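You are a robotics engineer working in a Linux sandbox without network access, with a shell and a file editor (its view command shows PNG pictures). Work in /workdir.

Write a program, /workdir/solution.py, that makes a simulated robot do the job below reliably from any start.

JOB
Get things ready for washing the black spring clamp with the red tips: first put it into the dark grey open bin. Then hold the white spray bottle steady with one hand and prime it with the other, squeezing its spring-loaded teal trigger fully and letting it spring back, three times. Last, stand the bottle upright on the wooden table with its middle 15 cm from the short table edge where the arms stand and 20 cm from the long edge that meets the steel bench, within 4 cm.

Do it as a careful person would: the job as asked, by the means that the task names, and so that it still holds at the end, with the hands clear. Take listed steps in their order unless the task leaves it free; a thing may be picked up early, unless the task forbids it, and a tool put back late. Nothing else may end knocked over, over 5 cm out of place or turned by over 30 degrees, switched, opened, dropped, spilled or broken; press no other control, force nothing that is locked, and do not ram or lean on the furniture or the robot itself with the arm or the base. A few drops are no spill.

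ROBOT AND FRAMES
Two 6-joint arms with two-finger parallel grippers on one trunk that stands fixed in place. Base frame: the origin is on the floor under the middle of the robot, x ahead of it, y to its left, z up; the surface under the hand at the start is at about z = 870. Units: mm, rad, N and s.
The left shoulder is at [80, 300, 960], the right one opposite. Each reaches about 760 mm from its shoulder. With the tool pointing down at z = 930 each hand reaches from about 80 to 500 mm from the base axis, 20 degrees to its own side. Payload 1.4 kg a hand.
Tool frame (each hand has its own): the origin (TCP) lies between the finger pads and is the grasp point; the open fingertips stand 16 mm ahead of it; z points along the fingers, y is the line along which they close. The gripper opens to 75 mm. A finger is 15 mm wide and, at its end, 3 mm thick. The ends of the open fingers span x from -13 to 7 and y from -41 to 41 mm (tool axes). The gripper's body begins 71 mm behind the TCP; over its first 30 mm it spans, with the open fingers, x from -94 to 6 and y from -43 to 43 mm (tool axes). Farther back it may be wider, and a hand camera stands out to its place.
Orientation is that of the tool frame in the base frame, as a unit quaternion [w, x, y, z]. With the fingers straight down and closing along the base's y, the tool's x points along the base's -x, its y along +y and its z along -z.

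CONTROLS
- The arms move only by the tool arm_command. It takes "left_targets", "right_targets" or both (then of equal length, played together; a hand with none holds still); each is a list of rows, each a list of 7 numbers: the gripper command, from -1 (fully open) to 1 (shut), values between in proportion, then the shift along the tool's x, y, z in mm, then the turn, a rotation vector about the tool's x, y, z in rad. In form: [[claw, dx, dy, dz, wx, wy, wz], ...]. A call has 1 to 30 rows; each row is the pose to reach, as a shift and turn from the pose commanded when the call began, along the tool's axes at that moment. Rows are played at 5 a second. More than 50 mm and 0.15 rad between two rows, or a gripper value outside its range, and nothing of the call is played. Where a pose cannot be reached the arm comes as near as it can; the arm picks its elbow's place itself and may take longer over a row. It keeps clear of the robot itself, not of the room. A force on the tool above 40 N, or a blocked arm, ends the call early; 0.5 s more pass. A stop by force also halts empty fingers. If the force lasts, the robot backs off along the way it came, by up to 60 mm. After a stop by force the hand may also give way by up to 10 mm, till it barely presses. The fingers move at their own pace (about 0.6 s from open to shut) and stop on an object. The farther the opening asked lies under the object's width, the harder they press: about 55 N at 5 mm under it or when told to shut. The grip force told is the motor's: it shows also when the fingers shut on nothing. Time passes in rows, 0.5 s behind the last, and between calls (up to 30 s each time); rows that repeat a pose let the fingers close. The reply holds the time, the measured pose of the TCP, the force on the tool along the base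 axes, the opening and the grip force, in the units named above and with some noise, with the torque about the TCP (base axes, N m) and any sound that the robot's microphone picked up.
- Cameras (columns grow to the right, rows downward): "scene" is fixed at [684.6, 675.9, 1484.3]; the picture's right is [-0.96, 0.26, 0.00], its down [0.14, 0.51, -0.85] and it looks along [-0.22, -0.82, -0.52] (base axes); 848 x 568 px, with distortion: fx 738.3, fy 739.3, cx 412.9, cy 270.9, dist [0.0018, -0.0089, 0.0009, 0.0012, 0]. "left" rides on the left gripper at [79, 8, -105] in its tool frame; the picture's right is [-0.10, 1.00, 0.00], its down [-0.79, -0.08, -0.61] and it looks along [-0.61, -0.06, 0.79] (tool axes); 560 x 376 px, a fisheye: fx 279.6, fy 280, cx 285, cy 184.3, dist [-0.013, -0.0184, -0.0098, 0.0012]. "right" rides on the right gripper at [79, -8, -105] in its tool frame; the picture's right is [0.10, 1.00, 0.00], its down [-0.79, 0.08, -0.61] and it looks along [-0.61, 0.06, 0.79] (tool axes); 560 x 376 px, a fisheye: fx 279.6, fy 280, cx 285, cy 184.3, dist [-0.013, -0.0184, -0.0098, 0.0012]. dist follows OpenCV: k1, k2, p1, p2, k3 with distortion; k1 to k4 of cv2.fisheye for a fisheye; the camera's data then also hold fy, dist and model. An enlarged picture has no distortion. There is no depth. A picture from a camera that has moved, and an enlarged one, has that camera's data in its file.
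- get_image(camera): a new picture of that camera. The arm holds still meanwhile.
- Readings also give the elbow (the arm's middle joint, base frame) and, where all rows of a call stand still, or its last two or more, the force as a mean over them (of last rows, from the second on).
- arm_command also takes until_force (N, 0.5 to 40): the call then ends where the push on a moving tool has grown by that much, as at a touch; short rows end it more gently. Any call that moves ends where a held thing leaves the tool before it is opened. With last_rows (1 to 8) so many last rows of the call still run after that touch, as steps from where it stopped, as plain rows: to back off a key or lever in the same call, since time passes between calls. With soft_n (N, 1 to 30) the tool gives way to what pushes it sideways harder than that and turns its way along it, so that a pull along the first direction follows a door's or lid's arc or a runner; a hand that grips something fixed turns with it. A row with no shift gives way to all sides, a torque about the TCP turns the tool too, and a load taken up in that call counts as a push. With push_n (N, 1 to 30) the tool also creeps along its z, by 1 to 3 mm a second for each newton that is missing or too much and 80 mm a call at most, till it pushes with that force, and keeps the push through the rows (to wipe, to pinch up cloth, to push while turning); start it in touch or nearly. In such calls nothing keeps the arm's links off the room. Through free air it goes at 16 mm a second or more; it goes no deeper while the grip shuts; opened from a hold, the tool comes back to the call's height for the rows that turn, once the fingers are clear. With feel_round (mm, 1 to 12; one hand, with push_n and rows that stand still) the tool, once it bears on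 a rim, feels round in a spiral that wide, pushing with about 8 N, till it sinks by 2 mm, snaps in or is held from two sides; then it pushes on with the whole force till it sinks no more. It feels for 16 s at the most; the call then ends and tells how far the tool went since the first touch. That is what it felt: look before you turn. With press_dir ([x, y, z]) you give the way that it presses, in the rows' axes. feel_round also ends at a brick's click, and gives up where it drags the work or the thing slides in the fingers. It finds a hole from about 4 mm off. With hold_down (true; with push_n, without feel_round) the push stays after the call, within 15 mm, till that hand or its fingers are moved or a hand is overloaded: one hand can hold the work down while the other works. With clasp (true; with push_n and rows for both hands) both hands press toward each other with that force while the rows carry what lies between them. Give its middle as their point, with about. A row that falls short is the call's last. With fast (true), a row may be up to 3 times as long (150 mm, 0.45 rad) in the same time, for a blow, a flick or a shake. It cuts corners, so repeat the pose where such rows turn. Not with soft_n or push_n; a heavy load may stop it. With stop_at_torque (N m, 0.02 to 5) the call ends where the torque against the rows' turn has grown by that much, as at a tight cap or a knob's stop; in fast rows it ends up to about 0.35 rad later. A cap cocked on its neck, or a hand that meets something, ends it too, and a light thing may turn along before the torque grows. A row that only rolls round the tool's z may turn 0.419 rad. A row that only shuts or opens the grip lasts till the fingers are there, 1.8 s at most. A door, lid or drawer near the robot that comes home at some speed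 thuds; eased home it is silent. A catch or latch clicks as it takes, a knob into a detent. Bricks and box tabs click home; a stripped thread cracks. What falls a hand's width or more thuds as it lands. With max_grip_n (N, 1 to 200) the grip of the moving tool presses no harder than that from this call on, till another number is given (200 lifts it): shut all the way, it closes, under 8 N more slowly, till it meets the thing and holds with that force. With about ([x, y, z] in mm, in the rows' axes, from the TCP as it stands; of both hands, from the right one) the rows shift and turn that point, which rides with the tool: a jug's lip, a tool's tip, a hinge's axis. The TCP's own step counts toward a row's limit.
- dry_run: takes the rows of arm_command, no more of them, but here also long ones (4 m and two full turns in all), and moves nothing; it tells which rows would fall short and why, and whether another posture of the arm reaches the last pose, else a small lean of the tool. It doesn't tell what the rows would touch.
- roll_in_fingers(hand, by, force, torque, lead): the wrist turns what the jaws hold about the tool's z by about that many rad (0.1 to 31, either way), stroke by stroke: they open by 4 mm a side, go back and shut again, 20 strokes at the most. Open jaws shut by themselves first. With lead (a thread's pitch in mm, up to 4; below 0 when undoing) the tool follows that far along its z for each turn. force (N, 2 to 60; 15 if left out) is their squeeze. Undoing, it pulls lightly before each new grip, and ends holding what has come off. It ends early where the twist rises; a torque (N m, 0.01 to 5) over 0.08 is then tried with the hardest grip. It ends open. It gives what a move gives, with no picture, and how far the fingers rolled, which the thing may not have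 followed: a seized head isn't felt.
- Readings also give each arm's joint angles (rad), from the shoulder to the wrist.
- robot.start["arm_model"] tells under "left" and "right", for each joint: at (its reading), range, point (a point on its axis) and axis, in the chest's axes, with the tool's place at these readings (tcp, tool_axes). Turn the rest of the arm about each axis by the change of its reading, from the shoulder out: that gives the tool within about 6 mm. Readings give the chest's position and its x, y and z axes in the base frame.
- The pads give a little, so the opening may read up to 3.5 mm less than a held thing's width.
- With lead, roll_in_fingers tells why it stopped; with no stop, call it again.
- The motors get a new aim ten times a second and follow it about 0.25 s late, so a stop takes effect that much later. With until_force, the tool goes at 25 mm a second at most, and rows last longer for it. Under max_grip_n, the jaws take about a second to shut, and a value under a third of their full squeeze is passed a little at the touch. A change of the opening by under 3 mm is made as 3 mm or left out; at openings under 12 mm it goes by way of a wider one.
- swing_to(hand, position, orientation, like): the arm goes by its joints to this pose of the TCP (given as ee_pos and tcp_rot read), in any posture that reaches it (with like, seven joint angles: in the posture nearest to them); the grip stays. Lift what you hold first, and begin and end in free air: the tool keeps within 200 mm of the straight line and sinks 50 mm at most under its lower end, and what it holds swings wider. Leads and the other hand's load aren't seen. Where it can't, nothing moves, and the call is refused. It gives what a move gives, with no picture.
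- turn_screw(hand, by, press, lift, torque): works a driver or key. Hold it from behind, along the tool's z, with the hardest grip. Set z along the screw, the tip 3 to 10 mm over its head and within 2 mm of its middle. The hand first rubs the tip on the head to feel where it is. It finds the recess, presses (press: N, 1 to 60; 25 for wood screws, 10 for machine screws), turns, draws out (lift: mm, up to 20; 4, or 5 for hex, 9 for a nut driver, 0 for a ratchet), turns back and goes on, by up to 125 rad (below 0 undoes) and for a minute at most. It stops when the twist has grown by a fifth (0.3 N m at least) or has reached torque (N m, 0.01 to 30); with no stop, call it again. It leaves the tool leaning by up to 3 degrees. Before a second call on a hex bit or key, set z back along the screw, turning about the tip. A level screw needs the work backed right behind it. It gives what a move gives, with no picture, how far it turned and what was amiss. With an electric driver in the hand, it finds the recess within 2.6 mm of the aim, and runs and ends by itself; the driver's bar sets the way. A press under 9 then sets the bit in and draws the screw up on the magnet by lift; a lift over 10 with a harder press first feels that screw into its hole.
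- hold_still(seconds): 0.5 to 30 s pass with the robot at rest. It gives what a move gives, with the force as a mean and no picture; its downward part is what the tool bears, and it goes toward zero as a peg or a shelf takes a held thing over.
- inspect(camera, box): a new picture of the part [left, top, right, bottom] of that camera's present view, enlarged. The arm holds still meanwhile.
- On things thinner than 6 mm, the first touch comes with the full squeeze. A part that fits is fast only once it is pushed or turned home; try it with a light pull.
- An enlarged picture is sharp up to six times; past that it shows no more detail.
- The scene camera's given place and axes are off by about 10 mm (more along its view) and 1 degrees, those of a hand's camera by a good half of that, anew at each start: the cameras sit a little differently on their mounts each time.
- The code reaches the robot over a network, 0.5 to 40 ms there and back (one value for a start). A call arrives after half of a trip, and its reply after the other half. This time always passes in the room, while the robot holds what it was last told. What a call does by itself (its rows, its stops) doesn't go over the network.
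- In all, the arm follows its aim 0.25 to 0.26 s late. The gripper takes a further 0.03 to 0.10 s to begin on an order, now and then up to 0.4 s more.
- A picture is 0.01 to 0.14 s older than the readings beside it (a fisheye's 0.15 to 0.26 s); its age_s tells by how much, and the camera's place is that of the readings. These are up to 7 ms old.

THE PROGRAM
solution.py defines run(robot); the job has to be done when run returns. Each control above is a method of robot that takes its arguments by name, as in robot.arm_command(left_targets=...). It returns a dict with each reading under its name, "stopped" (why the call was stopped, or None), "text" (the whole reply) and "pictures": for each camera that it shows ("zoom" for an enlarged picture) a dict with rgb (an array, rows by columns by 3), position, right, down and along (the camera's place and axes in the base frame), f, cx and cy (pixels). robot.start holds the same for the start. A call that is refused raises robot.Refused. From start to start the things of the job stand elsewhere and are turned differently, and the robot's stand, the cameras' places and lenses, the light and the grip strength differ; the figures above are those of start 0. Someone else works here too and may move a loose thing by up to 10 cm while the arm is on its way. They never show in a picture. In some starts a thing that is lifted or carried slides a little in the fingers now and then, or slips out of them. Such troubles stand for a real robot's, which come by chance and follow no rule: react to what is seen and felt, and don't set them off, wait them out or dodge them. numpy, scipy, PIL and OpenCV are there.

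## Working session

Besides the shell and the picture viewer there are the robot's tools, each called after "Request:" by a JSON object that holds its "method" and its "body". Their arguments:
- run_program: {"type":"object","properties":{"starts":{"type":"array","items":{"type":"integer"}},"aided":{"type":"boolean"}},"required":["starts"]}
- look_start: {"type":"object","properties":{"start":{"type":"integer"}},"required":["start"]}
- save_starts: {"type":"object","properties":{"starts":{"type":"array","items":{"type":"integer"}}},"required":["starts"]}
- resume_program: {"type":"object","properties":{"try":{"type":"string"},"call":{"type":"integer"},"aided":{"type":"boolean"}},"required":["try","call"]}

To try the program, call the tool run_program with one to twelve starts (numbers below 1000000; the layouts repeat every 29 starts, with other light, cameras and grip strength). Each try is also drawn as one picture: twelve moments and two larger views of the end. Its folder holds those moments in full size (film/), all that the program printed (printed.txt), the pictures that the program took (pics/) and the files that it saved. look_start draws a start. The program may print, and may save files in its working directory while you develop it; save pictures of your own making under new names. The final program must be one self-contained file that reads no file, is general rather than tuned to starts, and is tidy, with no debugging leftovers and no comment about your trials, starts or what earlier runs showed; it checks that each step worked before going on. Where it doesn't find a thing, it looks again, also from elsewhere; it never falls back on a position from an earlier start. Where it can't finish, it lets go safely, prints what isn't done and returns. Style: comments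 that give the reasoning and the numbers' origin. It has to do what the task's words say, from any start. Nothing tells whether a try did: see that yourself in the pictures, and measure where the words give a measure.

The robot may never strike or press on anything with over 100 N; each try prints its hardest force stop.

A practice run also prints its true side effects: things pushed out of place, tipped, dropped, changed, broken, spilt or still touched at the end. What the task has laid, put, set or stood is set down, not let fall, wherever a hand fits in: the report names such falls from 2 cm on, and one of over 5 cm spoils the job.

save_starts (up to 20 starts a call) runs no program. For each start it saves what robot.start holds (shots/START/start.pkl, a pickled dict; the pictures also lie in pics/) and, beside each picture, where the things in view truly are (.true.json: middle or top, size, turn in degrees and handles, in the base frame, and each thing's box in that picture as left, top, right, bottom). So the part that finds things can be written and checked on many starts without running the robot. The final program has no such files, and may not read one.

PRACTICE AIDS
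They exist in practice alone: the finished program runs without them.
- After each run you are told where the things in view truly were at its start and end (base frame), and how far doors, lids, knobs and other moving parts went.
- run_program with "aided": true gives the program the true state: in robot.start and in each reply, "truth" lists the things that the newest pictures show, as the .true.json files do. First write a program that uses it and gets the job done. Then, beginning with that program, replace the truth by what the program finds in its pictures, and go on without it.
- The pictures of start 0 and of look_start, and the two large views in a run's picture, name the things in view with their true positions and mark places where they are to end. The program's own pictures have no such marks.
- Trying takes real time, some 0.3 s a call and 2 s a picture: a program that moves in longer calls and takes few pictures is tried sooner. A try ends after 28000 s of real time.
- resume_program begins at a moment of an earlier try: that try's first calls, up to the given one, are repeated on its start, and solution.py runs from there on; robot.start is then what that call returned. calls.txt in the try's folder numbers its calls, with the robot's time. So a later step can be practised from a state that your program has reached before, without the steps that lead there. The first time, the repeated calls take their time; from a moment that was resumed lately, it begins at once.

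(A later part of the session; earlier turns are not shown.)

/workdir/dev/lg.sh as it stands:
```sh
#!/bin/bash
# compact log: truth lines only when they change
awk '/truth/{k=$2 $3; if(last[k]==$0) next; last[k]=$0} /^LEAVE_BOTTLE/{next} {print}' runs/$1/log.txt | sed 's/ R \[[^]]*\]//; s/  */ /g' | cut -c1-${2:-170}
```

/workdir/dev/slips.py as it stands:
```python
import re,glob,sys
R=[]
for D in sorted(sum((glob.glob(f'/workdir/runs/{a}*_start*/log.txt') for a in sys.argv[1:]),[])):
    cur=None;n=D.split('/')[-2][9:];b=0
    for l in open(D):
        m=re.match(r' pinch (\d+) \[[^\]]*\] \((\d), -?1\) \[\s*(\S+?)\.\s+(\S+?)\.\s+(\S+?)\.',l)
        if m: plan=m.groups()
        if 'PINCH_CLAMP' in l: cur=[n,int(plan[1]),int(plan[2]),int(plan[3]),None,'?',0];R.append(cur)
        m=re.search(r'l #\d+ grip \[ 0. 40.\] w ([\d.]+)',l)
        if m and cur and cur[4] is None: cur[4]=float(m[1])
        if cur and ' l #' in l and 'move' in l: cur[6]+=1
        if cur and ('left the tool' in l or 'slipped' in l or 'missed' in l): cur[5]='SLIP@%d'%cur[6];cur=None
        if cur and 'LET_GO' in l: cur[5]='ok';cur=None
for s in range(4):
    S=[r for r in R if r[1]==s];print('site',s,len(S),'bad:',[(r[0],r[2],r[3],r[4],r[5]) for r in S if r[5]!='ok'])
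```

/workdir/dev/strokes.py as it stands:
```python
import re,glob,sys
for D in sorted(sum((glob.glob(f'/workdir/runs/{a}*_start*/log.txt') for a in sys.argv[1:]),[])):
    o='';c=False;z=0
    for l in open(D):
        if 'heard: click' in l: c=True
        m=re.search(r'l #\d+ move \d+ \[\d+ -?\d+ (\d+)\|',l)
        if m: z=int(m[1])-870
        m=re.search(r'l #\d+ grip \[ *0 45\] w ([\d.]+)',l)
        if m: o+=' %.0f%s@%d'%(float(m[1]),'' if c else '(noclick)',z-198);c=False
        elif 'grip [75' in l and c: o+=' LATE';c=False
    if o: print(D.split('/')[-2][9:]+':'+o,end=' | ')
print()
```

Request:
{"method": "run_program", "body": {"starts": [136,137,138,139,140,141,142,143,144]}}

```text
start 136: the program ran to its end; ended at 247 s after 98 calls; force stops 0; side effects: none; picture: runs/047_start136/film.png
truly, at the start (base frame, mm): spring clamp middle [741.0, 130.0, 879.0], turned 80.0 degrees; parts bin middle [599.0, -39.0, 910.0], turned 4.0 degrees; spray bottle middle [718.0, -170.0, 1005.0], turned 0.0 degrees; spray bottle trigger middle [681.0, -170.0, 1095.0], turned to -0.0 degrees (shut 0.0, open 20.0); work table middle [2050.0, 90.0, 435.0], turned 0.0 degrees; hold-down block middle [610.0, 135.0, 900.0], turned 10.0 degrees; routing jig middle [620.0, 505.0, 895.0], turned -2.0 degrees; hold-down block middle [800.0, 220.0, 900.0], turned 170.0 degrees
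truly, at the end (base frame, mm): spring clamp middle [592.0, -53.0, 883.0], turned 94.0 degrees; parts bin middle [599.0, -39.0, 910.0], turned 4.0 degrees; spray bottle middle [657.0, -239.0, 1005.0], turned 2.0 degrees; spray bottle trigger middle [620.0, -241.0, 1095.0], turned to -0.0 degrees (shut 0.0, open 20.0); work table middle [2050.0, 90.0, 435.0], turned 0.0 degrees; hold-down block middle [610.0, 135.0, 900.0], turned 10.0 degrees; routing jig middle [620.0, 505.0, 895.0], turned -2.0 degrees; hold-down block middle [800.0, 220.0, 900.0], turned 170.0 degrees
truly, parts that move: spray bottle trigger turns from 0 (shut) to 20 (open) degrees: -0 at the start, -0 to 20 on the way, -0 at the end
Done: the clamp is in the bin, and the bottle is primed and stands in its place.

start 137: the program ran to its end; ended at 219 s after 87 calls; force stops 0; side effects: none; picture: runs/047_start137/film.png
truly, at the start (base frame, mm): spring clamp middle [739.0, 170.0, 879.0], turned 80.0 degrees; parts bin middle [674.0, 30.0, 910.0], turned 97.0 degrees; spray bottle middle [668.0, -170.0, 1005.0], turned 0.0 degrees; spray bottle trigger middle [631.0, -170.0, 1095.0], turned to -0.0 degrees (shut 0.0, open 20.0); work table middle [2000.0, 90.0, 435.0], turned 0.0 degrees; hold-down block middle [608.0, 175.0, 900.0], turned 10.0 degrees; routing jig middle [570.0, 505.0, 895.0], turned -2.0 degrees; hold-down block middle [798.0, 260.0, 900.0], turned 170.0 degrees; wood screw middle [812.0, -285.0, 873.0], turned 30.0 degrees; hex key middle [819.0, -386.0, 872.0], turned 0.0 degrees; hex nut middle [817.0, -250.0, 874.0], turned 0.0 degrees; hex nut middle [820.0, -320.0, 874.0], turned 20.0 degrees; wood screw middle [825.0, -410.0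, 873.0], turned 4.0 degrees
truly, at the end (base frame, mm): spring clamp middle [671.0, 29.0, 883.0], turned 102.0 degrees; parts bin middle [672.0, 29.0, 910.0], turned 97.0 degrees; spray bottle middle [598.0, -250.0, 1005.0], turned 3.0 degrees; spray bottle trigger middle [562.0, -252.0, 1095.0], turned to -0.0 degrees (shut 0.0, open 20.0); work table middle [2000.0, 90.0, 435.0], turned 0.0 degrees; hold-down block middle [608.0, 175.0, 900.0], turned 10.0 degrees; routing jig middle [570.0, 505.0, 895.0], turned -2.0 degrees; hold-down block middle [798.0, 260.0, 900.0], turned 170.0 degrees; wood screw middle [812.0, -285.0, 873.0], turned 30.0 degrees; hex key middle [819.0, -386.0, 872.0], turned 0.0 degrees; hex nut middle [817.0, -250.0, 874.0], turned 0.0 degrees; hex nut middle [820.0, -320.0, 874.0], turned 20.0 degrees
truly, parts that move: spray bottle trigger turns from 0 (shut) to 20 (open) degrees: -0 at the start, -0 to 20 on the way, -0 at the end
Done: the clamp is in the bin, and the bottle is primed and stands in its place.

start 138: the program ran to its end; ended at 264 s after 106 calls; force stops 0; side effects: none; picture: runs/047_start138/film.png
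truly, at the start (base frame, mm): spring clamp middle [691.0, 206.0, 879.0], turned 80.0 degrees; parts bin middle [674.0, 2.0, 910.0], turned 36.0 degrees; spray bottle middle [668.0, -170.0, 1005.0], turned 0.0 degrees; spray bottle trigger middle [631.0, -170.0, 1095.0], turned to -0.0 degrees (shut 0.0, open 20.0); work table middle [2000.0, 90.0, 435.0], turned 0.0 degrees; hold-down block middle [560.0, 211.0, 900.0], turned 10.0 degrees; routing jig middle [570.0, 505.0, 895.0], turned -2.0 degrees; hold-down block middle [750.0, 296.0, 900.0], turned 170.0 degrees; parts tub middle [795.0, 186.0, 895.0], turned 3.0 degrees; wood screw middle [812.0, -285.0, 873.0], turned 30.0 degrees; hex key middle [819.0, -386.0, 872.0], turned 0.0 degrees; hex nut middle [817.0, -250.0, 874.0], turned 0.0 degrees; hex nut middle [820.0, -320.0, 874.0], turned 20.0 degrees; wood screw middle [825.0, -410.0, 873.0], turned 4.0 degrees
truly, at the end (base frame, mm): spring clamp middle [668.0, -3.0, 883.0], turned 30.0 degrees; parts bin middle [675.0, 2.0, 910.0], turned 36.0 degrees; spray bottle middle [606.0, -244.0, 1005.0], turned 7.0 degrees; spray bottle trigger middle [569.0, -248.0, 1095.0], turned to -0.0 degrees (shut 0.0, open 20.0); work table middle [2000.0, 90.0, 435.0], turned 0.0 degrees; hold-down block middle [560.0, 211.0, 900.0], turned 10.0 degrees; routing jig middle [570.0, 505.0, 895.0], turned -2.0 degrees; hold-down block middle [750.0, 296.0, 900.0], turned 170.0 degrees; wood screw middle [812.0, -285.0, 873.0], turned 30.0 degrees; hex key middle [819.0, -386.0, 872.0], turned 0.0 degrees; hex nut middle [817.0, -250.0, 874.0], turned 0.0 degrees; parts tub middle [799.0, 186.0, 895.0], turned -1.0 degrees; hex nut middle [820.0, -320.0, 874.0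], turned 20.0 degrees
truly, parts that move: spray bottle trigger turns from 0 (shut) to 20 (open) degrees: -0 at the start, -0 to 20 on the way, -0 at the end
Trouble: stopped in row 11 (left hand): the held thing left the tool; the commanded pose is now the measured one.
Done: the clamp is in the bin, and the bottle is primed and stands in its place.

start 139: the program ran to its end; ended at 212 s after 88 calls; force stops 0; side effects: none; picture: runs/047_start139/film.png
truly, at the start (base frame, mm): spring clamp middle [737.0, 170.0, 879.0], turned 80.0 degrees; parts bin middle [602.0, -12.0, 910.0], turned -58.0 degrees; spray bottle middle [668.0, -170.0, 1005.0], turned 0.0 degrees; spray bottle trigger middle [631.0, -170.0, 1095.0], turned to -0.0 degrees (shut 0.0, open 20.0); work table middle [2000.0, 90.0, 435.0], turned 0.0 degrees; hold-down block middle [606.0, 175.0, 900.0], turned 10.0 degrees; routing jig middle [570.0, 505.0, 895.0], turned -2.0 degrees; hold-down block middle [796.0, 260.0, 900.0], turned 170.0 degrees; wood screw middle [812.0, -285.0, 873.0], turned 30.0 degrees; hex key middle [819.0, -386.0, 872.0], turned 0.0 degrees; hex nut middle [817.0, -250.0, 874.0], turned 0.0 degrees; hex nut middle [820.0, -320.0, 874.0], turned 20.0 degrees
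truly, at the end (base frame, mm): spring clamp middle [600.0, -12.0, 883.0], turned 33.0 degrees; parts bin middle [602.0, -12.0, 910.0], turned -58.0 degrees; spray bottle middle [597.0, -237.0, 1005.0], turned 3.0 degrees; spray bottle trigger middle [560.0, -239.0, 1095.0], turned to -0.0 degrees (shut 0.0, open 20.0); work table middle [2000.0, 90.0, 435.0], turned 0.0 degrees; hold-down block middle [606.0, 175.0, 900.0], turned 10.0 degrees; routing jig middle [570.0, 505.0, 895.0], turned -2.0 degrees; hold-down block middle [796.0, 260.0, 900.0], turned 170.0 degrees; wood screw middle [812.0, -285.0, 873.0], turned 30.0 degrees; hex nut middle [817.0, -250.0, 874.0], turned 0.0 degrees; hex key middle [819.0, -386.0, 872.0], turned 0.0 degrees; hex nut middle [820.0, -320.0, 874.0], turned 20.0 degrees
truly, parts that move: spray bottle trigger turns from 0 (shut) to 20 (open) degrees: -0 at the start, -0 to 20 on the way, -0 at the end
Done: the clamp is in the bin, and the bottle is primed and stands in its place.

start 140: the program ran to its end; ended at 352 s after 137 calls; force stops 0; side effects: none; picture: runs/047_start140/film.png
truly, at the start (base frame, mm): spring clamp middle [692.0, 261.0, 879.0], turned 170.0 degrees; parts bin middle [536.0, 154.0, 910.0], turned 16.0 degrees; spray bottle middle [668.0, -70.0, 1005.0], turned 0.0 degrees; spray bottle trigger middle [631.0, -70.0, 1095.0], turned to -0.0 degrees (shut 0.0, open 20.0); work table middle [2000.0, 190.0, 435.0], turned 0.0 degrees; hold-down block middle [560.0, 320.0, 900.0], turned 10.0 degrees; routing jig middle [570.0, 605.0, 895.0], turned -2.0 degrees; hold-down block middle [750.0, 405.0, 900.0], turned 170.0 degrees; parts tub middle [795.0, 295.0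, 895.0], turned 3.0 degrees
truly, at the end (base frame, mm): spring clamp middle [555.0, 65.0, 883.0], turned 106.0 degrees; parts bin middle [553.0, 68.0, 910.0], turned 16.0 degrees; spray bottle middle [596.0, -151.0, 1005.0], turned 0.0 degrees; spray bottle trigger middle [559.0, -151.0, 1095.0], turned to -0.0 degrees (shut 0.0, open 20.0); work table middle [2000.0, 190.0, 435.0], turned 0.0 degrees; hold-down block middle [560.0, 320.0, 900.0], turned 10.0 degrees; routing jig middle [570.0, 605.0, 895.0], turned -2.0 degrees; hold-down block middle [750.0, 405.0, 900.0], turned 170.0 degrees; parts tub middle [795.0, 295.0, 895.0], turned 3.0 degrees; hex key middle [819.0, -286.0, 872.0], turned 0.0 degrees
truly, parts that move: spray bottle trigger turns from 0 (shut) to 20 (open) degrees: -0 at the start, -0 to 20 on the way, -0 at the end
Trouble: the clamp has come down on the bin's rim.
Trouble: stopped in row 13 (right hand): the held thing left the tool; the commanded pose is now the measured one.
Done: the clamp is in the bin, and the bottle is primed and stands in its place.

start 141: the program ran to its end; ended at 259 s after 106 calls; force stops 0; side effects: none; picture: runs/047_start141/film.png
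truly, at the start (base frame, mm): spring clamp middle [691.0, 274.0, 879.0], turned 80.0 degrees; parts bin middle [723.0, 48.0, 910.0], turned 52.0 degrees; spray bottle middle [668.0, -120.0, 1005.0], turned 0.0 degrees; spray bottle trigger middle [631.0, -120.0, 1095.0], turned to -0.0 degrees (shut 0.0, open 20.0); work table middle [2000.0, 140.0, 435.0], turned 0.0 degrees; hold-down block middle [560.0, 279.0, 900.0], turned 10.0 degrees; routing jig middle [570.0, 555.0, 895.0], turned -2.0 degrees; hold-down block middle [750.0, 364.0, 900.0], turned 170.0 degrees; parts tub middle [795.0, 254.0, 895.0], turned 3.0 degrees; hex key middle [819.0, -336.0, 872.0], turned 0.0 degrees; wood screw middle [812.0, -235.0, 873.0], turned 30.0 degrees; hex nut middle [820.0, -270.0, 874.0], turned 20.0 degrees; hex nut middle [817.0, -200.0, 874.0], turned 0.0 degrees; wood screw middle [825.0, -360.0, 873.0], turned 4.0 degrees
truly, at the end (base frame, mm): spring clamp middle [724.0, 46.0, 883.0], turned 57.0 degrees; parts bin middle [726.0, 46.0, 910.0], turned 51.0 degrees; spray bottle middle [605.0, -203.0, 1005.0], turned 4.0 degrees; spray bottle trigger middle [569.0, -206.0, 1095.0], turned to -0.0 degrees (shut 0.0, open 20.0); work table middle [2000.0, 140.0, 435.0], turned 0.0 degrees; hold-down block middle [560.0, 279.0, 900.0], turned 10.0 degrees; routing jig middle [570.0, 555.0, 895.0], turned -2.0 degrees; hold-down block middle [750.0, 364.0, 900.0], turned 170.0 degrees; parts tub middle [805.0, 251.0, 895.0], turned -4.0 degrees; hex key middle [819.0, -336.0, 872.0], turned 0.0 degrees; wood screw middle [812.0, -235.0, 873.0], turned 30.0 degrees; hex nut middle [820.0, -270.0, 874.0], turned 20.0 degrees
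truly, parts that move: spray bottle trigger turns from 0 (shut) to 20 (open) degrees: -0 at the start, -0 to 20 on the way, -0 at the end
Trouble: stopped in row 7 (left hand): the held thing left the tool; the commanded pose is now the measured one.
Done: the clamp is in the bin, and the bottle is primed and stands in its place.

start 142: the program ran to its end; ended at 229 s after 89 calls; force stops 0; side effects: none; picture: runs/047_start142/film.png
truly, at the start (base frame, mm): spring clamp middle [694.0, 340.0, 879.0], turned -126.0 degrees; parts bin middle [691.0, 73.0, 910.0], turned 52.0 degrees; spray bottle middle [668.0, -120.0, 1005.0], turned 0.0 degrees; spray bottle trigger middle [631.0, -120.0, 1095.0], turned to -0.0 degrees (shut 0.0, open 20.0); work table middle [2000.0, 140.0, 435.0], turned 0.0 degrees; hold-down block middle [645.0, 225.0, 900.0], turned 10.0 degrees; routing jig middle [570.0, 555.0, 895.0], turned -2.0 degrees; hex key middle [819.0, -336.0, 872.0], turned 0.0 degrees; hex nut middle [817.0, -200.0, 874.0], turned 0.0 degrees; hold-down block middle [835.0, 310.0, 900.0], turned 170.0 degrees
truly, at the end (base frame, mm): spring clamp middle [693.0, 59.0, 883.0], turned -148.0 degrees; parts bin middle [694.0, 69.0, 910.0], turned 53.0 degrees; spray bottle middle [601.0, -203.0, 1005.0], turned 4.0 degrees; spray bottle trigger middle [564.0, -205.0, 1095.0], turned to -0.0 degrees (shut 0.0, open 20.0); work table middle [2000.0, 140.0, 435.0], turned 0.0 degrees; hold-down block middle [645.0, 225.0, 900.0], turned 10.0 degrees; routing jig middle [570.0, 555.0, 895.0], turned -2.0 degrees; hex key middle [819.0, -336.0, 872.0], turned 0.0 degrees; wood screw middle [812.0, -235.0, 873.0], turned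 30.0 degrees; hex nut middle [820.0, -270.0, 874.0], turned 20.0 degrees; hex nut middle [817.0, -200.0, 874.0], turned 0.0 degrees; wood screw middle [825.0, -360.0, 873.0], turned 4.0 degrees
truly, parts that move: spray bottle trigger turns from 0 (shut) to 20 (open) degrees: -0 at the start, -0 to 20 on the way, -0 at the end; work table left upper drawer slides from 0 (shut) to 320 (open) mm: 0 at the start, 0 to 0 on the way, 0 at the end
Done: the clamp is in the bin, and the bottle is primed and stands in its place.

start 143: the program ran to its end; ended at 220 s after 86 calls; force stops 0; side effects: none; picture: runs/047_start143/film.png
truly, at the start (base frame, mm): spring clamp middle [691.0, 264.0, 879.0], turned 80.0 degrees; parts bin middle [531.0, 28.0, 910.0], turned 99.0 degrees; spray bottle middle [668.0, -120.0, 1005.0], turned 0.0 degrees; spray bottle trigger middle [631.0, -120.0, 1095.0], turned to -0.0 degrees (shut 0.0, open 20.0); work table middle [2000.0, 140.0, 435.0], turned 0.0 degrees; hold-down block middle [560.0, 269.0, 900.0], turned 10.0 degrees; routing jig middle [570.0, 555.0, 895.0], turned -2.0 degrees; hold-down block middle [750.0, 354.0, 900.0], turned 170.0 degrees; parts tub middle [795.0, 244.0, 895.0], turned 3.0 degrees; hex key middle [819.0, -336.0, 872.0], turned 0.0 degrees; hex nut middle [820.0, -270.0, 874.0], turned 20.0 degrees; hex nut middle [817.0, -200.0, 874.0], turned 0.0 degrees; wood screw middle [825.0, -360.0, 873.0], turned 4.0 degrees
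truly, at the end (base frame, mm): spring clamp middle [538.0, 28.0, 883.0], turned 6.0 degrees; parts bin middle [531.0, 28.0, 910.0], turned 99.0 degrees; spray bottle middle [597.0, -200.0, 1005.0], turned 4.0 degrees; spray bottle trigger middle [561.0, -202.0, 1095.0], turned to -0.0 degrees (shut 0.0, open 20.0); work table middle [2000.0, 140.0, 435.0], turned 0.0 degrees; hold-down block middle [560.0, 269.0, 900.0], turned 10.0 degrees; routing jig middle [570.0, 555.0, 895.0], turned -2.0 degrees; hold-down block middle [750.0, 354.0, 900.0], turned 170.0 degrees; hex key middle [819.0, -336.0, 872.0], turned 0.0 degrees; parts tub middle [799.0, 243.0, 895.0], turned 0.0 degrees; hex nut middle [820.0, -270.0, 874.0], turned 20.0 degrees; hex nut middle [817.0, -200.0, 874.0], turned 0.0 degrees; wood screw middle [825.0, -360.0, 873.0], turned 4.0 degrees
truly, parts that move: spray bottle trigger turns from 0 (shut) to 20 (open) degrees: -0 at the start, -0 to 20 on the way, -0 at the end
Done: the clamp is in the bin, and the bottle is primed and stands in its place.

start 144: the program ran to its end; ended at 241 s after 97 calls; force stops 0; side effects: none; picture: runs/047_start144/film.png
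truly, at the start (base frame, mm): spring clamp middle [725.0, 170.0, 879.0], turned 80.0 degrees; parts bin middle [572.0, 26.0, 910.0], turned -172.0 degrees; spray bottle middle [668.0, -170.0, 1005.0], turned 0.0 degrees; spray bottle trigger middle [631.0, -170.0, 1095.0], turned to -0.0 degrees (shut 0.0, open 20.0); work table middle [2000.0, 90.0, 435.0], turned 0.0 degrees; hold-down block middle [594.0, 175.0, 900.0], turned 10.0 degrees; routing jig middle [570.0, 505.0, 895.0], turned -2.0 degrees; hold-down block middle [784.0, 260.0, 900.0], turned 170.0 degrees; wood screw middle [812.0, -285.0, 873.0], turned 30.0 degrees; hex key middle [819.0, -386.0, 872.0], turned 0.0 degrees; hex nut middle [817.0, -250.0, 874.0], turned 0.0 degrees; hex nut middle [820.0, -320.0, 874.0], turned 20.0 degrees; wood screw middle [825.0, -410.0, 873.0], turned 4.0 degrees
truly, at the end (base frame, mm): spring clamp middle [576.0, 17.0, 883.0], turned 96.0 degrees; parts bin middle [572.0, 26.0, 910.0], turned -172.0 degrees; spray bottle middle [605.0, -247.0, 1005.0], turned 8.0 degrees; spray bottle trigger middle [569.0, -252.0, 1095.0], turned to -0.0 degrees (shut 0.0, open 20.0); work table middle [2000.0, 90.0, 435.0], turned 0.0 degrees; hold-down block middle [594.0, 175.0, 900.0], turned 10.0 degrees; routing jig middle [570.0, 505.0, 895.0], turned -2.0 degrees; hold-down block middle [784.0, 260.0, 900.0], turned 170.0 degrees; wood screw middle [812.0, -285.0, 873.0], turned 30.0 degrees; hex nut middle [817.0, -250.0, 874.0], turned 0.0 degrees; hex key middle [819.0, -386.0, 872.0], turned 0.0 degrees; hex nut middle [820.0, -320.0, 874.0], turned 20.0 degrees
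truly, parts that move: spray bottle trigger turns from 0 (shut) to 20 (open) degrees: -0 at the start, -0 to 20 on the way, -0 at the end
Done: the clamp is in the bin, and the bottle is primed and stands in its place.
```

```bash
cd /workdir; export OMP_NUM_THREADS=1; python3 dev/strokes.py 047; python3 dev/slips.py 047; dev/lg.sh 047_start140 200 | head -120
```

```text
136: 49@3 43@1 43@1 | 137: 49@2 49@2 49@3 | 138: 49@2 49@2 48@1 | 139: 48@2 49@2 50@4 | 140: 48@1 48@0 49@0 | 141: 49@3 49@0 50@0 | 142: 43@2 43@1 51@6 | 143: 49@2 49@2 49@2 | 144: 49@2 49@2 49@0 | 
site 0 2 bad: [('141', -18, 2, 52.8, 'SLIP@0')]
site 1 5 bad: [('138', -18, -1, 49.2, 'SLIP@0')]
site 2 2 bad: []
site 3 2 bad: []
SURVEY
 look 1 scene None bo 97/374 bi 95/209 tu 96/201 bl 98/80 bl 100/72 cl 94/160 
 NEW bottle [661 -72 870|-180 0 -0]
 NEW bin [522 154 870|16 0 -0]
 NEW tub [784 300 870|3 -0 -0]
 NEW block1 [736 411 870|169 0 0]
 NEW block2 [546 323 870|11 0 -0]
 NEW clamp [680 264 870|170 0 -0]
 l #2 move 81 [406 298 966|179 14 180] miss [-0.1 -0.3 -0.7] [ 0. -0. -0.2] F [ 1. 0. -0.] w 75.0
 r #3 move 85 [408 -298 969|-180 15 180] miss [ 0.5 -0. 2.7] [-0.1 -0.2 -0.1] F [2. 0. 0.] w 75.0
FIND_CORNER
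 r #4 grip [0] w 0.0 gf 44.3 shift [-0.3 -0.9 1.4] [-0. -0.2 0.1]
 r #5 move 92 [408 -229 1030|-174 15 180] miss [-2.5 0.8 -0.1] [ 0. 0.3 -0.1] F [-5. -2. -2.] w 0.0
 look 2 right None bo 100/54 bi 98/230 tu 94/105 bl 92/44 bl? 53/19 cl? 0/5 err [-8.8 -5. -3.1] [-0.3 3.6 0.5] 
 NEW tub [790 306 870|3 0 -0]
 NEW block1 [742 417 870|169 0 0]
 NEW block2 [551 329 870|11 0 -0]
 corner [442 -352 870|0 0 0] 0.87
 r #7 move 69 [410 -300 1030|-180 16 -180] miss [ 0.2 -0.1 -0.1] [-0.1 -0.2 0.2] F [4. 1. 1.] w 0.0
 l #8 move 145 [500 238 1058|171 25 180] miss [ 0.4 -1.8 -1.6] [ 0.1 0.2 -0.6] F [-5. 1. -3.] w 75.0
 look 3 left None bo 89/184 bi 98/393 tu 99/137 bl 100/86 bl 99/106 cl 88/129 err [-5.5 5.2 2. ] [ 2.3 -1.7 -1.6] 
BIN_CLAMP
PICK_CLAMP
 drag 0+19 [681 256 902|-84 -6 -149] [626 375 904|-77 -5 -158] along 10 askew -144 len 133 drawn 133
 l #10 move 168 [648 259 1002|-85 -7 -144] miss [-0.1 0.7 -1.7] [-0.3 0.2 0.2] F [-1. 0. 1.] w 75.0
 l #11 grip [0.] w 0.0 gf 40.0 shift [ 0.2 0.5 -0.8] [0.1 0.1 0. ]
 look 4 scene None bo 96/372 tu 96/201 bl 98/80 bl 100/69 cl 97/164 bi 90/294 
 NEW bin [547 68 870|16 0 -0]
 look 5 left clamp tu 93/174 bl 99/95 cl 94/176 bi? 59/54 err [-6.9 -0.8 0.8] [ 2.8 -1.3 -1.1] [690 266 870|169 -0 -0]
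 NEW bin [547 68 870|16 0 -0]
 drag 0+0 [682 256 902|-84 -6 -149] [626 375 904|-77 -5 -158] along 10 askew -144 len 133 drawn 133
 l #14 move 68 [683 255 941|-85 -7 -145] miss [-0.5 -0.1 3.5] [ 0.1 -0.3 0. ] F [-9. 0. -1.] w 0.0
 look 6 left clamp tu 97/225 bl 98/105 cl 95/197 err [-4.4 1.9 -0.5] [ 3. -1.1 -1.1] [691 266 870|169 -0 -0]
 drag 0+0 [682 256 902|-84 -6 -149] [627 375 904|-77 -5 -158] along 10 askew -144 len 133 drawn 133
 l #16 move 12 [684 255 928|-85 -7 -147] miss [-0.1 -0.3 -2.1] [-0.1 0.1 0. ] F [-4. 1. 0.] w 0.0
 l #17 move 25 [682 254 903|-85 -7 -149] miss [-0.4 -1. 1. ] [-0.3 -0.3 -0.1] F [-6. 0. -0.] w 0.0
 look 7 left clamp tu 98/277 bl 100/32 bl 96/71 cl 89/133 bi? 0/5 err [-4.1 1.7 -1. ] [ 2.9 -1.1 -1.1] [690 266 870|170 -0 -0]
DRAG_CLAMP
 r #19 hop 133 [625 374 905|-77 -5 -158] w 0.0
 l #20 move 51 [629 377 956|-78 -5 -153] miss [1.9 2.3 1. ] [ 0.1 -0.2 -0. ] F [ 2. -0. -1.] w 0.0
 l #21 move 58 [601 373 1007|-78 -4 -153] miss [-0.8 0.3 -2.2] [0.1 0.6 0.1] F [ 3. -0. -1.] w 0.0
 look 8 left clamp tu 98/124 bl 100/130 bl 95/136 cl 93/256 err [-7.4 2. -1.6] [ 2.4 -1.1 -1.9] [632 381 870|173 0 -0]
 NEW clamp [632 381 870|173 0 -0]
 pinch 17 [625 376 890|-119 37 -174] (1, -1) [-26. -5. 52.]
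 l #23 move 36 [604 346 991|-115 40 -167] miss [ 2.1 -0.7 3.6] [ 0. -0.8 -0.3] F [-5. 1. -1.] w 0.0
 l #24 grip [75] w 75.0 gf 0.0 shift [-0.1 0.5 0.6] [-0. -0. 0.1]
 look 9 left clamp tu 94/261 bl 100/129 bl 97/45 cl 92/190 err [-6.6 4.4 2. ] [ 2.4 -0.2 -1.8] [633 382 870|173 0 -0]
 pinch 15 [626 377 890|-118 38 -174] (1, -1) [-25. -5. 52.]
 l #26 move 76 [629 378 929|-116 40 -170] miss [-0.3 0.9 4.4] [ 0.1 -0.4 -0.2] F [-6. -1. -0.] w 75.0
 look 10 left clamp tu 99/258 bl 99/122 bl 94/49 cl 96/123 err [-5.3 1.3 1.5] [ 2.3 0.1 -1.7] [633 382 870|173 0 -0]
 pinch 15 [627 377 890|-118 38 -174] (1, -1) [-24. -5. 52.]
 l #28 move 10 [628 378 920|-116 39 -171] miss [-1.9 1.6 2.2] [ 0.1 -0.2 0.1] F [2. 0. 1.] w 75.0
 l #29 move 2 [629 377 920|-115 39 -170] miss [-0.9 0.3 -7. ] [-0.2 0.6 0.2] F [-7. -1. -2.] w 75.0
 l #30 move 4 [630 378 924|-116 39 -171] miss [ 0. 0. -3.] [ 0. 0.7 -0.2] F [ 2. -1. 1.] w 75.0
 l #31 move 2 [630 377 926|-115 39 -171] miss [-1.1 -0.3 -1.1] [-0. 0.3 0.2] F [ 1. -0. 0.] w 75.0
 l #32 move 35 [627 378 891|-117 37 -174] miss [1.4 0.3 1.4] [-0.2 -0.4 0.3] F [-8. 0. -1.] w 75.0
 look 11 left clamp tu? 93/248 bl? 90/62 bl? 88/63 cl? 91/24 err [-5.4 1.8 1.5] [ 2.3 0.1 -1.7] [633 382 870|173 0 -0]
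 look 12 scene clamp bo 97/372 tu 97/199 bl 99/80 bl 100/31 bi 88/294 cl 88/58 [633 382 870|173 0 -0]
PINCH_CLAMP
 l #35 grip [ 0. 40.] w 46.5 gf 38.8 shift [ 1.9 -0.2 -0.2] [ 0.2 -0. -0.1]
 l #36 move 56 [631 376 947|-114 39 -168] miss [ -3.1 -1.6 -14.5] [-0.4 1.7 -0.1] F [ 3. -1. -1.] w 46.5
LAY_CLAMP
 load 13 0.85 [2.5 0.7 2.9] [-1. 1.8 -8.3] w 46.5 [638 381 929|150 4 -0]
 release 8 fall 9 [541 59 900|-162 33 -175] [ -1. -10. 2.] [34. 56. -8.]
 l #39 move 368 [482 48 1003|-157 38 -165] miss [ 3.1 -1.4 2.6] [-0.4 -0.4 -0.4] F [ 4. -3. -0.] w 46.5
 load 14 0.87 [0.2 3.5 0.6] [ 0.3 -1. 3.3] w 46.5 [491 49 986|108 6 -1]
 look 15 left bin bo 87/205 tu 94/122 bl 97/70 bl 93/96 bi 95/246 err [-6.4 -0.4 0.6] [ 2.9 -2.1 -1. ] [546 68 870|16 -0 -0]
 release 8 fall 9 [540 56 900|-165 32 -176] [-1. -9. 2.] [33. 58. -7.]
 l #42 move 25 [500 51 990|-162 36 -169] miss [ 0.1 0.5 -0.2] [ 0.1 -0.2 -0. ] F [-5. 3. -3.] w 46.5
 load 16 0.85 [ 0.8 -0.1 -0.3] [ 0.1 -0.1 0.1] w 46.5 [509 52 972|106 3 1]
 look 17 left bin bo 87/173 tu 95/136 bl 97/73 bl 92/102 bi 98/208 err [-7.3 -2.6 1. ] [ 2.8 -2. -1.5] [546 68 870|16 -0 -0]
 release 8 fall 9 [539 56 900|-165 32 -176] [-1. -9. 2.] [33. 58. -7.]
 l #45 move 43 [540 54 986|-161 38 -168] miss [-0.6 1.1 0.2] [ 0.1 -0.1 0.1] F [-5. 3. -3.] w 46.5
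 l #46 move 63 [547 52 923|-164 35 -173] miss [ 8.9 -4.5 22.8] [-1.7 -3.3 -0.2] F [-6. 2. 3.] w 46.2
 look 18 left bin bo 75/97 tu? 12/24 bl 69/37 bl 100/33 bi 95/251 err [-5.6 -1.8 0.7] [ 2.6 -2.1 -1.6] [549 69 870|16 -0 -0]
>>> Trouble: the clamp has come down on the bin's rim.
RECOVER
 l #48 grip [ 0. 40.] w 46.2 gf 36.6 shift [ 0. 0. -0.1] [0. 0. 0.]
 l #49 move 72 [544 53 995|-160 39 -166] miss [-3.3 1.4 -4.9] [0.1 1.1 0. ] F [ 2. -1. -1.] w 46.2
 look 19 scene None bo 96/372 tu 95/200 bl 98/80 bl 100/62 bi 96/213 
 l #51 move 283 [408 298 1031|180 15 180] miss [-2.1 -1.1 0.7] [0.4 0. 0.1] F [ 3. -1. -1.] w 46.2
 r #52 move 0 [410 -301 1030|180 15 180] miss [ 0.4 -0.3 0.1] [ 0.1 0. -0.4] F [-3. 0. -2.] w 0.0
 look 20 scene None bo 97/372 tu 93/201 bl 98/80 bl 100/97 bi 94/280 
BIN_CLAMP
LAY_CLAMP
 load 21 0.74 [6.9 0.7 1.8] [ -0.4 -25.2 -1.8] w 46.2 [417 301 1013|93 -6 -3]
 release 0 fall 41 [542 65 925|-166 51 -175] [ 4. -2. 5.] [32. 38. -4.]
 l #55 move 248 [466 56 1023|-156 56 -162] miss [ 0.2 -0.1 -0.7] [-0. -0.3 0.5] F [-2. 0. -1.] w 46.2
 load 22 0.76 [ 0.4 -0.1 0.9] [ 0.4 -2.6 -0.3] w 46.2 [485 61 1016|104 8 -47]
 look 23 left bin bo 83/264 tu 98/133 bl 100/62 bl 100/90 bi 98/162 err [-8.7 0.3 2.5] [ 3.1 -1.9 -0.5] [549 68 870|15 -0 0]
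 release 0 fall 39 [539 64 922|-164 50 -175] [ 3. -1. 2.] [35. 40. -4.]
 l #58 move 34 [498 58 1024|-157 54 -164] miss [ 1.8 -0.3 2.9] [-0.1 -0.2 -0.3] F [-2. -0. 2.] w 46.2
 load 24 0.82 [ 0.8 -0.4 0.5] [-0.4 -0.9 0.8] w 46.2 [517 63 1018|106 8 -46]
 look 25 left bin bo 88/279 tu 94/124 bl 97/73 bl 91/73 bi 97/141 err [-9.2 -2. 2.3] [ 3. -1.9 -0.7] [548 69 870|16 -0 0]
 release 0 fall 39 [538 65 922|-165 49 -175] [ 3. -1. 2.] [34. 41. -4.]
 l #61 move 46 [539 63 1008|-156 55 -163] miss [ 1.9 -0.4 1.1] [-0.2 -0.2 -0.2] F [-4. 2. -3.] w 46.2
 l #62 move 6 [538 64 1002|-156 54 -163] miss [-0.2 0. -2. ] [-0.2 0.1 0.1] F [ 1. -2. 1.] w 46.2
 l #63 move 73 [540 65 929|-163 49 -173] miss [ 1.6 -0.3 6.4] [-0.6 -0.7 0.2] F [-0. 0. 1.] w 46.2
 look 26 left bin bo 93/81 bl 89/55 bi 92/238 err [-6. -1.3 2.1] [ 2.9 -1.4 -0.8] [550 68 870|16 -0 0]
LET_GO
 l #67 grip [58.] w 58.0 gf 0.0 shift [-0.5 -0.2 -1. ] [-0.2 0.3 0. ]
 l #68 move 102 [539 66 1026|-152 55 -158] miss [-4.3 1.5 -7.4] [ 0.7 1.2 -0.4] F [ 1. -0. -1.] w 58.0
CLAMP_IS_IN_BIN
 look 27 scene None bo 97/371 tu 92/202 bl 98/80 bl 100/97 bi 98/220 
 red True
PRIME_BOTTLE
 l #70 move 267 [410 300 1030|-180 16 180] miss [-0.1 -0. 0.4] [ 0.1 -0.3 0.1] F [ 2. -1. -1.] w 58.0
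 head 4 [662 -70 1120|179 75 180] [0. 0.25 0. ]
 r #71 move 306 [570 -73 1160|176 77 177] miss [ 0.5 0.6 -2.4] [-0.5 0.2 -0.2] F [-4. -3. -3.] w 0.0
 r #72 grip [75.] w 75.0 gf 0.1 shift [0.3 0.7 0.9] [ 0.4 -0.2 0.2]
 look 28 right bottle bo 60/165 err [ 0.1 -3.8 -15.9] [-2.8 3.6 0.4] [660 -70 870|-180 0 -0]
 head 3 [654 -71 1121|-180 73 180] [-0. 0.29 0. ]
 r #74 move 51 [614 -70 1133|180 74 179] miss [-1.7 0.6 0.6] [ 0.2 -0.3 0.2] F [-6. -2. -3.] w 75.0
 look 29 scene None tu 91/202 bl 98/80 bl 100/59 bi 99/139 bo 98/283 
 NEW bottle [668 -70 870|-180 -0 -0]
 look 30 right bottle tu? 0/16 bo 66/194 err [ -0.4 -0.9 -16.7] [-3.1 4. 1.9] [668 -70 870|-180 -0 -0]
 head 4 [662 -70 1120|180 75 180] [0. 0.27 0. ]
 r #77 move 48 [661 -69 1122|-179 75 -180] miss [-0.8 0.6 1.6] [-0.2 0.3 0.4] F [-3. -1. -1.] w 75.0
 look 31 right bottle bo 67/184 err [ 4. 0.4 -20.4] [-3.1 7.4 2.3] [663 -69 870|-179 -0 -0]
 r #79 grip [ 0 10] w 24.1 gf 11.4 shift [ 0.8 -0.3 -2.3] [-0.1 -0. 0.1]
```

```bash
cd /workdir; cat dev/src/60_job.py
```

```text
# ---------------------------------------------------------------- the job
GOAL_TOLERANCE = 20.0  # half of what is allowed; the rest is for the error in finding the edges
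STROKES = 3
TRIES = 7
CLAMP_WEIGHT, BOTTLE_WEIGHT = 1.0, 10.0  # N, from how far they bend the arm
CLAMP_GRIP = 40.0  # N; the fingertips have only a small patch of it to hold on to
DRAG_PRESS = 4.0  # N; enough for the fingertips to hold it better than the table does
HOP_HEIGHT = 10.0  # the bottle is carried this low, so that a slip does no harm
SQUEEZED = 42.0, 53.0  # opening with the trigger home: 63 from collar to trigger, less 12 to 18 of stroke


def lookout(x, y, height=160.0, heading=0.0, dip=1.3):
    """A hand's pose over the near end of the table, from where its camera overlooks it."""
    return pose(aimed(heading, dip), [x, y, TABLE_Z + height])


class Job:
    """The left hand takes the clamp and works the trigger; the right one holds and carries the bottle."""

    def __init__(self, robot):
        self.hands = self.left, self.right = Hand(robot, "left"), Hand(robot, "right")
        self.sight = Sight(robot, self.hands)
        self.world = self.sight.world
        self.plan = Planner(self.world, self.hands)
        self.picked_at = None
        self.at_bottle = []  # the hands whose fingers are round it
        self.strokes = 0

    # ---- getting about

    def travel(self, hand, T):
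        hand.follow(self.plan.route(hand, hand.joints(T)), 22.0 if hand.load else 32.0)

    def park(self, hand):
        self.travel(hand, self.plan.clear_of_all(hand, lookout(410, hand.kin.root[1]), 30))

    def close_in(self, hand, name, planner, stations):
        """Go toward a thing by stations, each a function of the planned pose. At each, look at the thing and
        plan anew; if it has been moved meanwhile, begin again with the first. Gives the last plan."""
        plan, stage, seen = planner(hand), 0, False
        for _ in range(len(stations) + 5):
            if plan.cost > FEASIBLE:
                raise Failed(f"the {hand.side} hand cannot get at the {name}")
            if stage == len(stations):
                if not seen:
                    # The scene camera has just vouched for it, so it may only show poorly from here.
                    self.sight.enough[name] = max(0.44, self.sight.enough[name] - 0.08)
                    raise Failed(f"the {hand.side} hand does not see the {name}")
                return plan
            self.travel(hand, stations[stage](plan.pose))
            if hand.load:
                self.check_clamp()
            elif abs(hand.width - plan.opening) > 3:
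                hand.grip(plan.opening)
            seen |= self.look_at(hand, name, seen)
            earlier, plan = plan, planner(hand, plan)
            distance, angle = gap(earlier.pose, plan.pose)
            kept = distance < 25 and angle < 0.25 and abs(plan.opening - earlier.opening) < 3
            stage, seen = (stage + 1, seen) if kept else (0, False)
        raise Failed(f"the {name} does not keep still")

    def set_back(self, hand, back, wanted):
        """A station so far back from a pose, on the level, and then as low as leaves the wanted clearance.
        The load stays over the table, in case it slips."""
        def station(T):
            ahead = T[:2, 2] / np.linalg.norm(T[:2, 2])
            to_edge = (inverse(self.plan.corner) @ T @ hand.load[1])[0, 3]
            way = np.clip((to_edge - 45) / max(ahead[0], 0.1), 0, back)
            return self.plan.clear_of_all(hand, shift(*-way * ahead, 30) @ T, wanted)

        return station

    # ---- looking

    def see(self, hand, name):
        if name not in self.sight.look(hand, name)[1]:
            raise Failed(f"the {name} is not where it was")

    def look_at(self, hand, name, aligned=False):
        """Whether the hand sees a thing. If not, the scene camera has to."""
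        seen = name in self.sight.look(hand, name, aligned)[1]
        if not seen:
            self.see(None, name)
        return seen

    def check_unmoved(self, hand, name):
        """A last look before acting on a thing, since it may have been moved while the hand was on its way."""
        planned = self.world[name]
        if name not in self.sight.look(hand, name, aligned=True)[1]:
            self.sight.look(None, name)
        if gap(planned, self.world[name])[0] > 12:
            raise Failed(f"the {name} has been moved")

    def look_from(self, hand, T, name=None):
        self.travel(hand, self.plan.clear_of_all(hand, T, 30))
        return self.sight.look(hand, name)

    def find_corner(self):
        """Measure the table's corner, which the scene camera does not always see."""
        self.right.grip(0)  # shut jaws hide less
        for y, heading in ((-230, 0.1), (-150, 0.1), (-330, 0.0)):
            view, shown = self.look_from(self.right, lookout(410, y, heading=heading))
            corner, clarity = table_corner(self.world, view)
            if shown and clarity > 0.45:
                self.plan.corner = corner
                return self.park(self.right)
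        raise Failed("the table's edges do not show")

    def seek(self, name):
        """Unless a thing's place is known, look for it from one place after another."""
        if name in self.sight.known or name in self.sight.look(target=name)[1]:
            return
        if name == "bottle":  # it is tall and may stand anywhere, so the hand stays short of the table
            places = [(self.right, lookout(350, y, 245, heading, 1.0)) for y, heading in ((-250, 0.1), (-130, -0.1))]
        else:
            places = [(self.left, lookout(470, 240, 220, -0.15, 1.13)), (self.right, lookout(410, -200, 220, 0.4, 1.1)),
                      (self.left, lookout(490, 370, 180, -0.5, 1.05)), (self.left, lookout(430, 100, 190, -0.3, 1.1))]
        for hand, T in places:
            shown = self.look_from(hand, T, name)[1]
            if name in self.sight.known or name != "bottle":
                self.park(hand)
            if name in shown:
                return
        raise Failed(f"the {name} is nowhere to be seen")

    def survey(self):
        self.sight.look()
        for hand in self.hands:
            if hand.T[2, 3] < TABLE_Z + 60:
                hand.swing(hand.raised(hand.q, 80))
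        self.find_corner()
        self.look_from(self.left, lookout(500, 240, 190, -0.15, 1.13))

    # ---- the clamp

    def bin_clamp(self):
        self.seek("bottle")
        self.seek("bin")
        if not self.left.load:
            if self.picked_at and self.clamp_is_in_bin():
                return
            self.seek("clamp")
            self.pick_clamp()
        self.lay_clamp()
        if not self.clamp_is_in_bin():
            raise Failed("the clamp does not show in the bin")

    def pick_clamp(self):
        hand = self.left

        def behind(T):
            return self.plan.clear_of_all(hand, T @ shift(z=-60), 28, up=50)

        while True:
            plan = self.close_in(hand, "clamp", self.plan.pinch_or_drag, (behind, lambda T: hand.above(T, 35)))
            hand.glide(hand.above(plan.pose, 28))
            if plan.end is None:
                self.plan.tried.append(plan.choice[:2])
            if hand.lower(plan.pose) > (7 if plan.end is None else 9):
                raise Failed("the hand has come down on something")
            self.check_unmoved(hand, "clamp")
            if plan.end is None:
                return self.pinch_clamp(plan)
            self.drag_clamp(plan)
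            self.travel(hand, behind(plan.end))
            self.look_at(hand, "clamp")

    def drag_clamp(self, plan):
        hand, (along, askew, _, (drawn, *_)) = self.left, plan.choice
        self.plan.drags_left -= 1
        hand.hop(partial(blend, hand.T, plan.end), -DRAG_PRESS, -3)
        self.world.put("clamp", Body(self.plan.dragged(*np.array([[along, askew, 0.8 * drawn]]).T)[0], CLAMP), STANDING)
        hand.swing(hand.raised(hand.q, 50), 12)

    def pinch_clamp(self, plan):
        hand = self.left
        hand.grip(0, CLAMP_GRIP)
        if hand.width < 4:
            hand.grip(plan.opening)
            raise Failed("the jaws have missed the clamp")
        hand.load, hand.weight = (CLAMP, pinched(inverse(hand.T) @ self.world["clamp"])), CLAMP_WEIGHT
        self.picked_at = plan
        self.world.forget("clamp")
        self.sight.known.discard("clamp")
        hand.swing(hand.raised(hand.q, 70), 12)

    def check_clamp(self):
        """See that the clamp is still in the jaws, and how it sits there now."""
        if self.left.width < 4:
            raise Failed("the clamp has slipped out")
        self.sight.look_at_load(self.left)

    def lay_clamp(self):
        hand = self.left
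        self.check_clamp()
        plan = self.close_in(hand, "bin", self.plan.release, (self.set_back(hand, 110, 30), self.set_back(hand, 40, 20)))
        high = self.bring_down(plan)
        self.check_unmoved(hand, "bin")
        if high > 12 and self.plan.wall_margin < 12:
            self.plan.wall_margin += 4
            raise Failed("the clamp has come down on the bin's rim")
        self.let_go(plan)

    def bring_down(self, plan):
        self.travel(self.left, self.left.above(plan.pose, 85))
        return self.left.lower(plan.pose)

    def let_go(self, plan):
        hand = self.left
        hand.load, hand.weight = None, 0.0
        hand.grip(plan.opening)
        hand.swing(hand.raised(hand.q, 110), 12)

    def clamp_is_in_bin(self):
        """Whether the red tips show through the bin's opening, to the scene camera or to a hand above it."""
        if red_in_bin(self.world, self.sight.look()[0]):
            return True
        self.left.grip(0)
        self.travel(self.left, self.plan.viewpoint(self.left, self.world["bin"][:3, 3]))
        return red_in_bin(self.world, self.sight.look(self.left, "bin")[0])

    # ---- the bottle

    def reach_for_bottle(self, hand, planner, stand_offs):
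        """Bring a hand's open jaws round the bottle, along their own axis."""
        stations = [lambda T: self.plan.clear_of_all(hand, T @ shift(z=-stand_offs[0]), 25)]
        stations += [lambda T, back=back: T @ shift(z=-back) for back in stand_offs[1:]]
        plan = self.close_in(hand, "bottle", planner, stations)
        self.at_bottle.append(hand)
        hand.glide(plan.pose, 10)
        return plan.pose

    def leave_bottle(self, hand):
        if hand in self.at_bottle:
            hand.grip(FULL_OPENING)
            hand.glide(hand.T @ shift(z=-STAND_OFF - 30))
            self.at_bottle.remove(hand)

    def take_bottle(self):
        hand = self.right
        if hand in self.at_bottle:
            return
        self.seek("bottle")
        hand.settle(self.reach_for_bottle(hand, self.plan.head_grip, (STAND_OFF + 30, 40)))
        self.check_unmoved(hand, "bottle")
        # Gently at first, so that the hand gives way rather than the bottle.
        hand.grip(0, 10)
        hand.grip(0, 200)
        self.check_bottle()

    def check_bottle(self):
        if abs(self.right.width - 2 * HEAD_HALF_WIDTH) > 6:
            raise Failed("the bottle's head is not in the jaws")

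    def carry_bottle(self, plan):
        """Stand the held bottle on a spot and let go of it, so that it settles flat on its base."""
        hand, shares = self.right, np.linspace(0, 1, 40)
        if plan.cost > FEASIBLE:
            raise Failed("there is no room for the bottle")
        way = partial(self.plan.carrying, hand, plan.pose, plan.choice)
        poses, places = way(shares), self.plan.on_way(plan.pose, plan.choice, shares)
        try:
            hand.hop(way, BOTTLE_WEIGHT, HOP_HEIGHT)
        finally:
            # If it slips out, it stands about as far along the way as the hand has come.
            nearest = np.argmin(np.linalg.norm((poses - hand.T)[:, :2, 3], axis=1))
            self.world.put("bottle", Body(places[nearest], BOTTLE), STANDING)
            self.sight.known.discard("bottle")
        self.check_bottle()
        hand.grip(hand.width + 6)  # only so far at first, as it still has to rock back onto its base
        self.leave_bottle(hand)
        self.see(hand, "bottle")

    def prime_bottle(self):
        """The bottle stands out of the left hand's reach, so the right one first brings it nearer."""
        if self.strokes == STROKES:
            return
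        self.park(self.left)
        self.take_bottle()
        plan = self.plan.priming_spot(self.right, self.left)
        if plan:
            self.carry_bottle(plan)
            self.take_bottle()
        hand = self.left
        T = self.reach_for_bottle(hand, self.plan.squeeze, (STAND_OFF + 60, STAND_OFF, 30))
        while self.strokes < STROKES:
            hand.settle(T)
            self.check_bottle()
            with suppress(Failed):  # a finger may slip off; the stroke counts if the trigger has gone home before that
                hand.grip(0, 45)  # well over what a pump takes
            full = hand.clicked or SQUEEZED[0] < hand.width < SQUEEZED[1]
            self.strokes += full
            hand.grip(FULL_OPENING)
            if not full:
                raise Failed("the trigger has not gone home")
        self.leave_bottle(hand)

    def stand_bottle(self):
        self.park(self.left)
        self.take_bottle()
        plan = self.plan.last_spot(self.right)
        self.carry_bottle(plan)
        self.park(self.right)
        self.sight.known.discard("bottle")
        self.seek("bottle")
        off, meant = (np.linalg.norm(apply(inverse(self.plan.corner), T[:3, 3]) - GOAL) for T in (self.world["bottle"], plan.pose))
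        if off > max(GOAL_TOLERANCE, meant + 5):
            raise Failed("the bottle stands off its place")

    # ---- when something goes wrong

    def recover(self):
        """Get both hands clear and look over the table again."""
        for hand in self.hands:
            self.leave_bottle(hand)
        hand = self.left
        if hand.load:
            hand.grip(0, CLAMP_GRIP)
            if hand.width < 4:
                hand.load, hand.weight = None, 0.0
        if hand.T[2, 3] < TABLE_Z + 120:
            hand.swing(hand.raised(hand.q, TABLE_Z + 130 - hand.T[2, 3]), 12)
        self.sight.look()
        self.seek("bottle")
        for hand in self.hands:
            self.park(hand)
        self.sight.look()

    def give_up(self):
        """A clamp still in hand goes back where it lay."""
        self.recover()
        if self.left.load:
            self.bring_down(self.picked_at)
            self.let_go(self.picked_at)
            self.park(self.left)


def succeeds(*actions):
    try:
        for action in actions:
            action()
    except Failed as trouble:
        print(f"Trouble: {trouble}.")
        return False
    return True


def run(robot):
    job = Job(robot)
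    steps = [(job.survey, "finding the table's edges"), (job.bin_clamp, "putting the clamp into the bin"),
             (job.prime_bottle, "priming the bottle"), (job.stand_bottle, "standing the bottle in its place")]
    for done, (step, _) in enumerate(steps):
        if not (succeeds(step) or any(succeeds(job.recover, step) for _ in range(TRIES - 1))):
            succeeds(job.give_up)
            print("Not done: " + "; ".join(words for _, words in steps[done:]) + ".")
            return
    print("Done: the clamp is in the bin, and the bottle is primed and stands in its place.")
```

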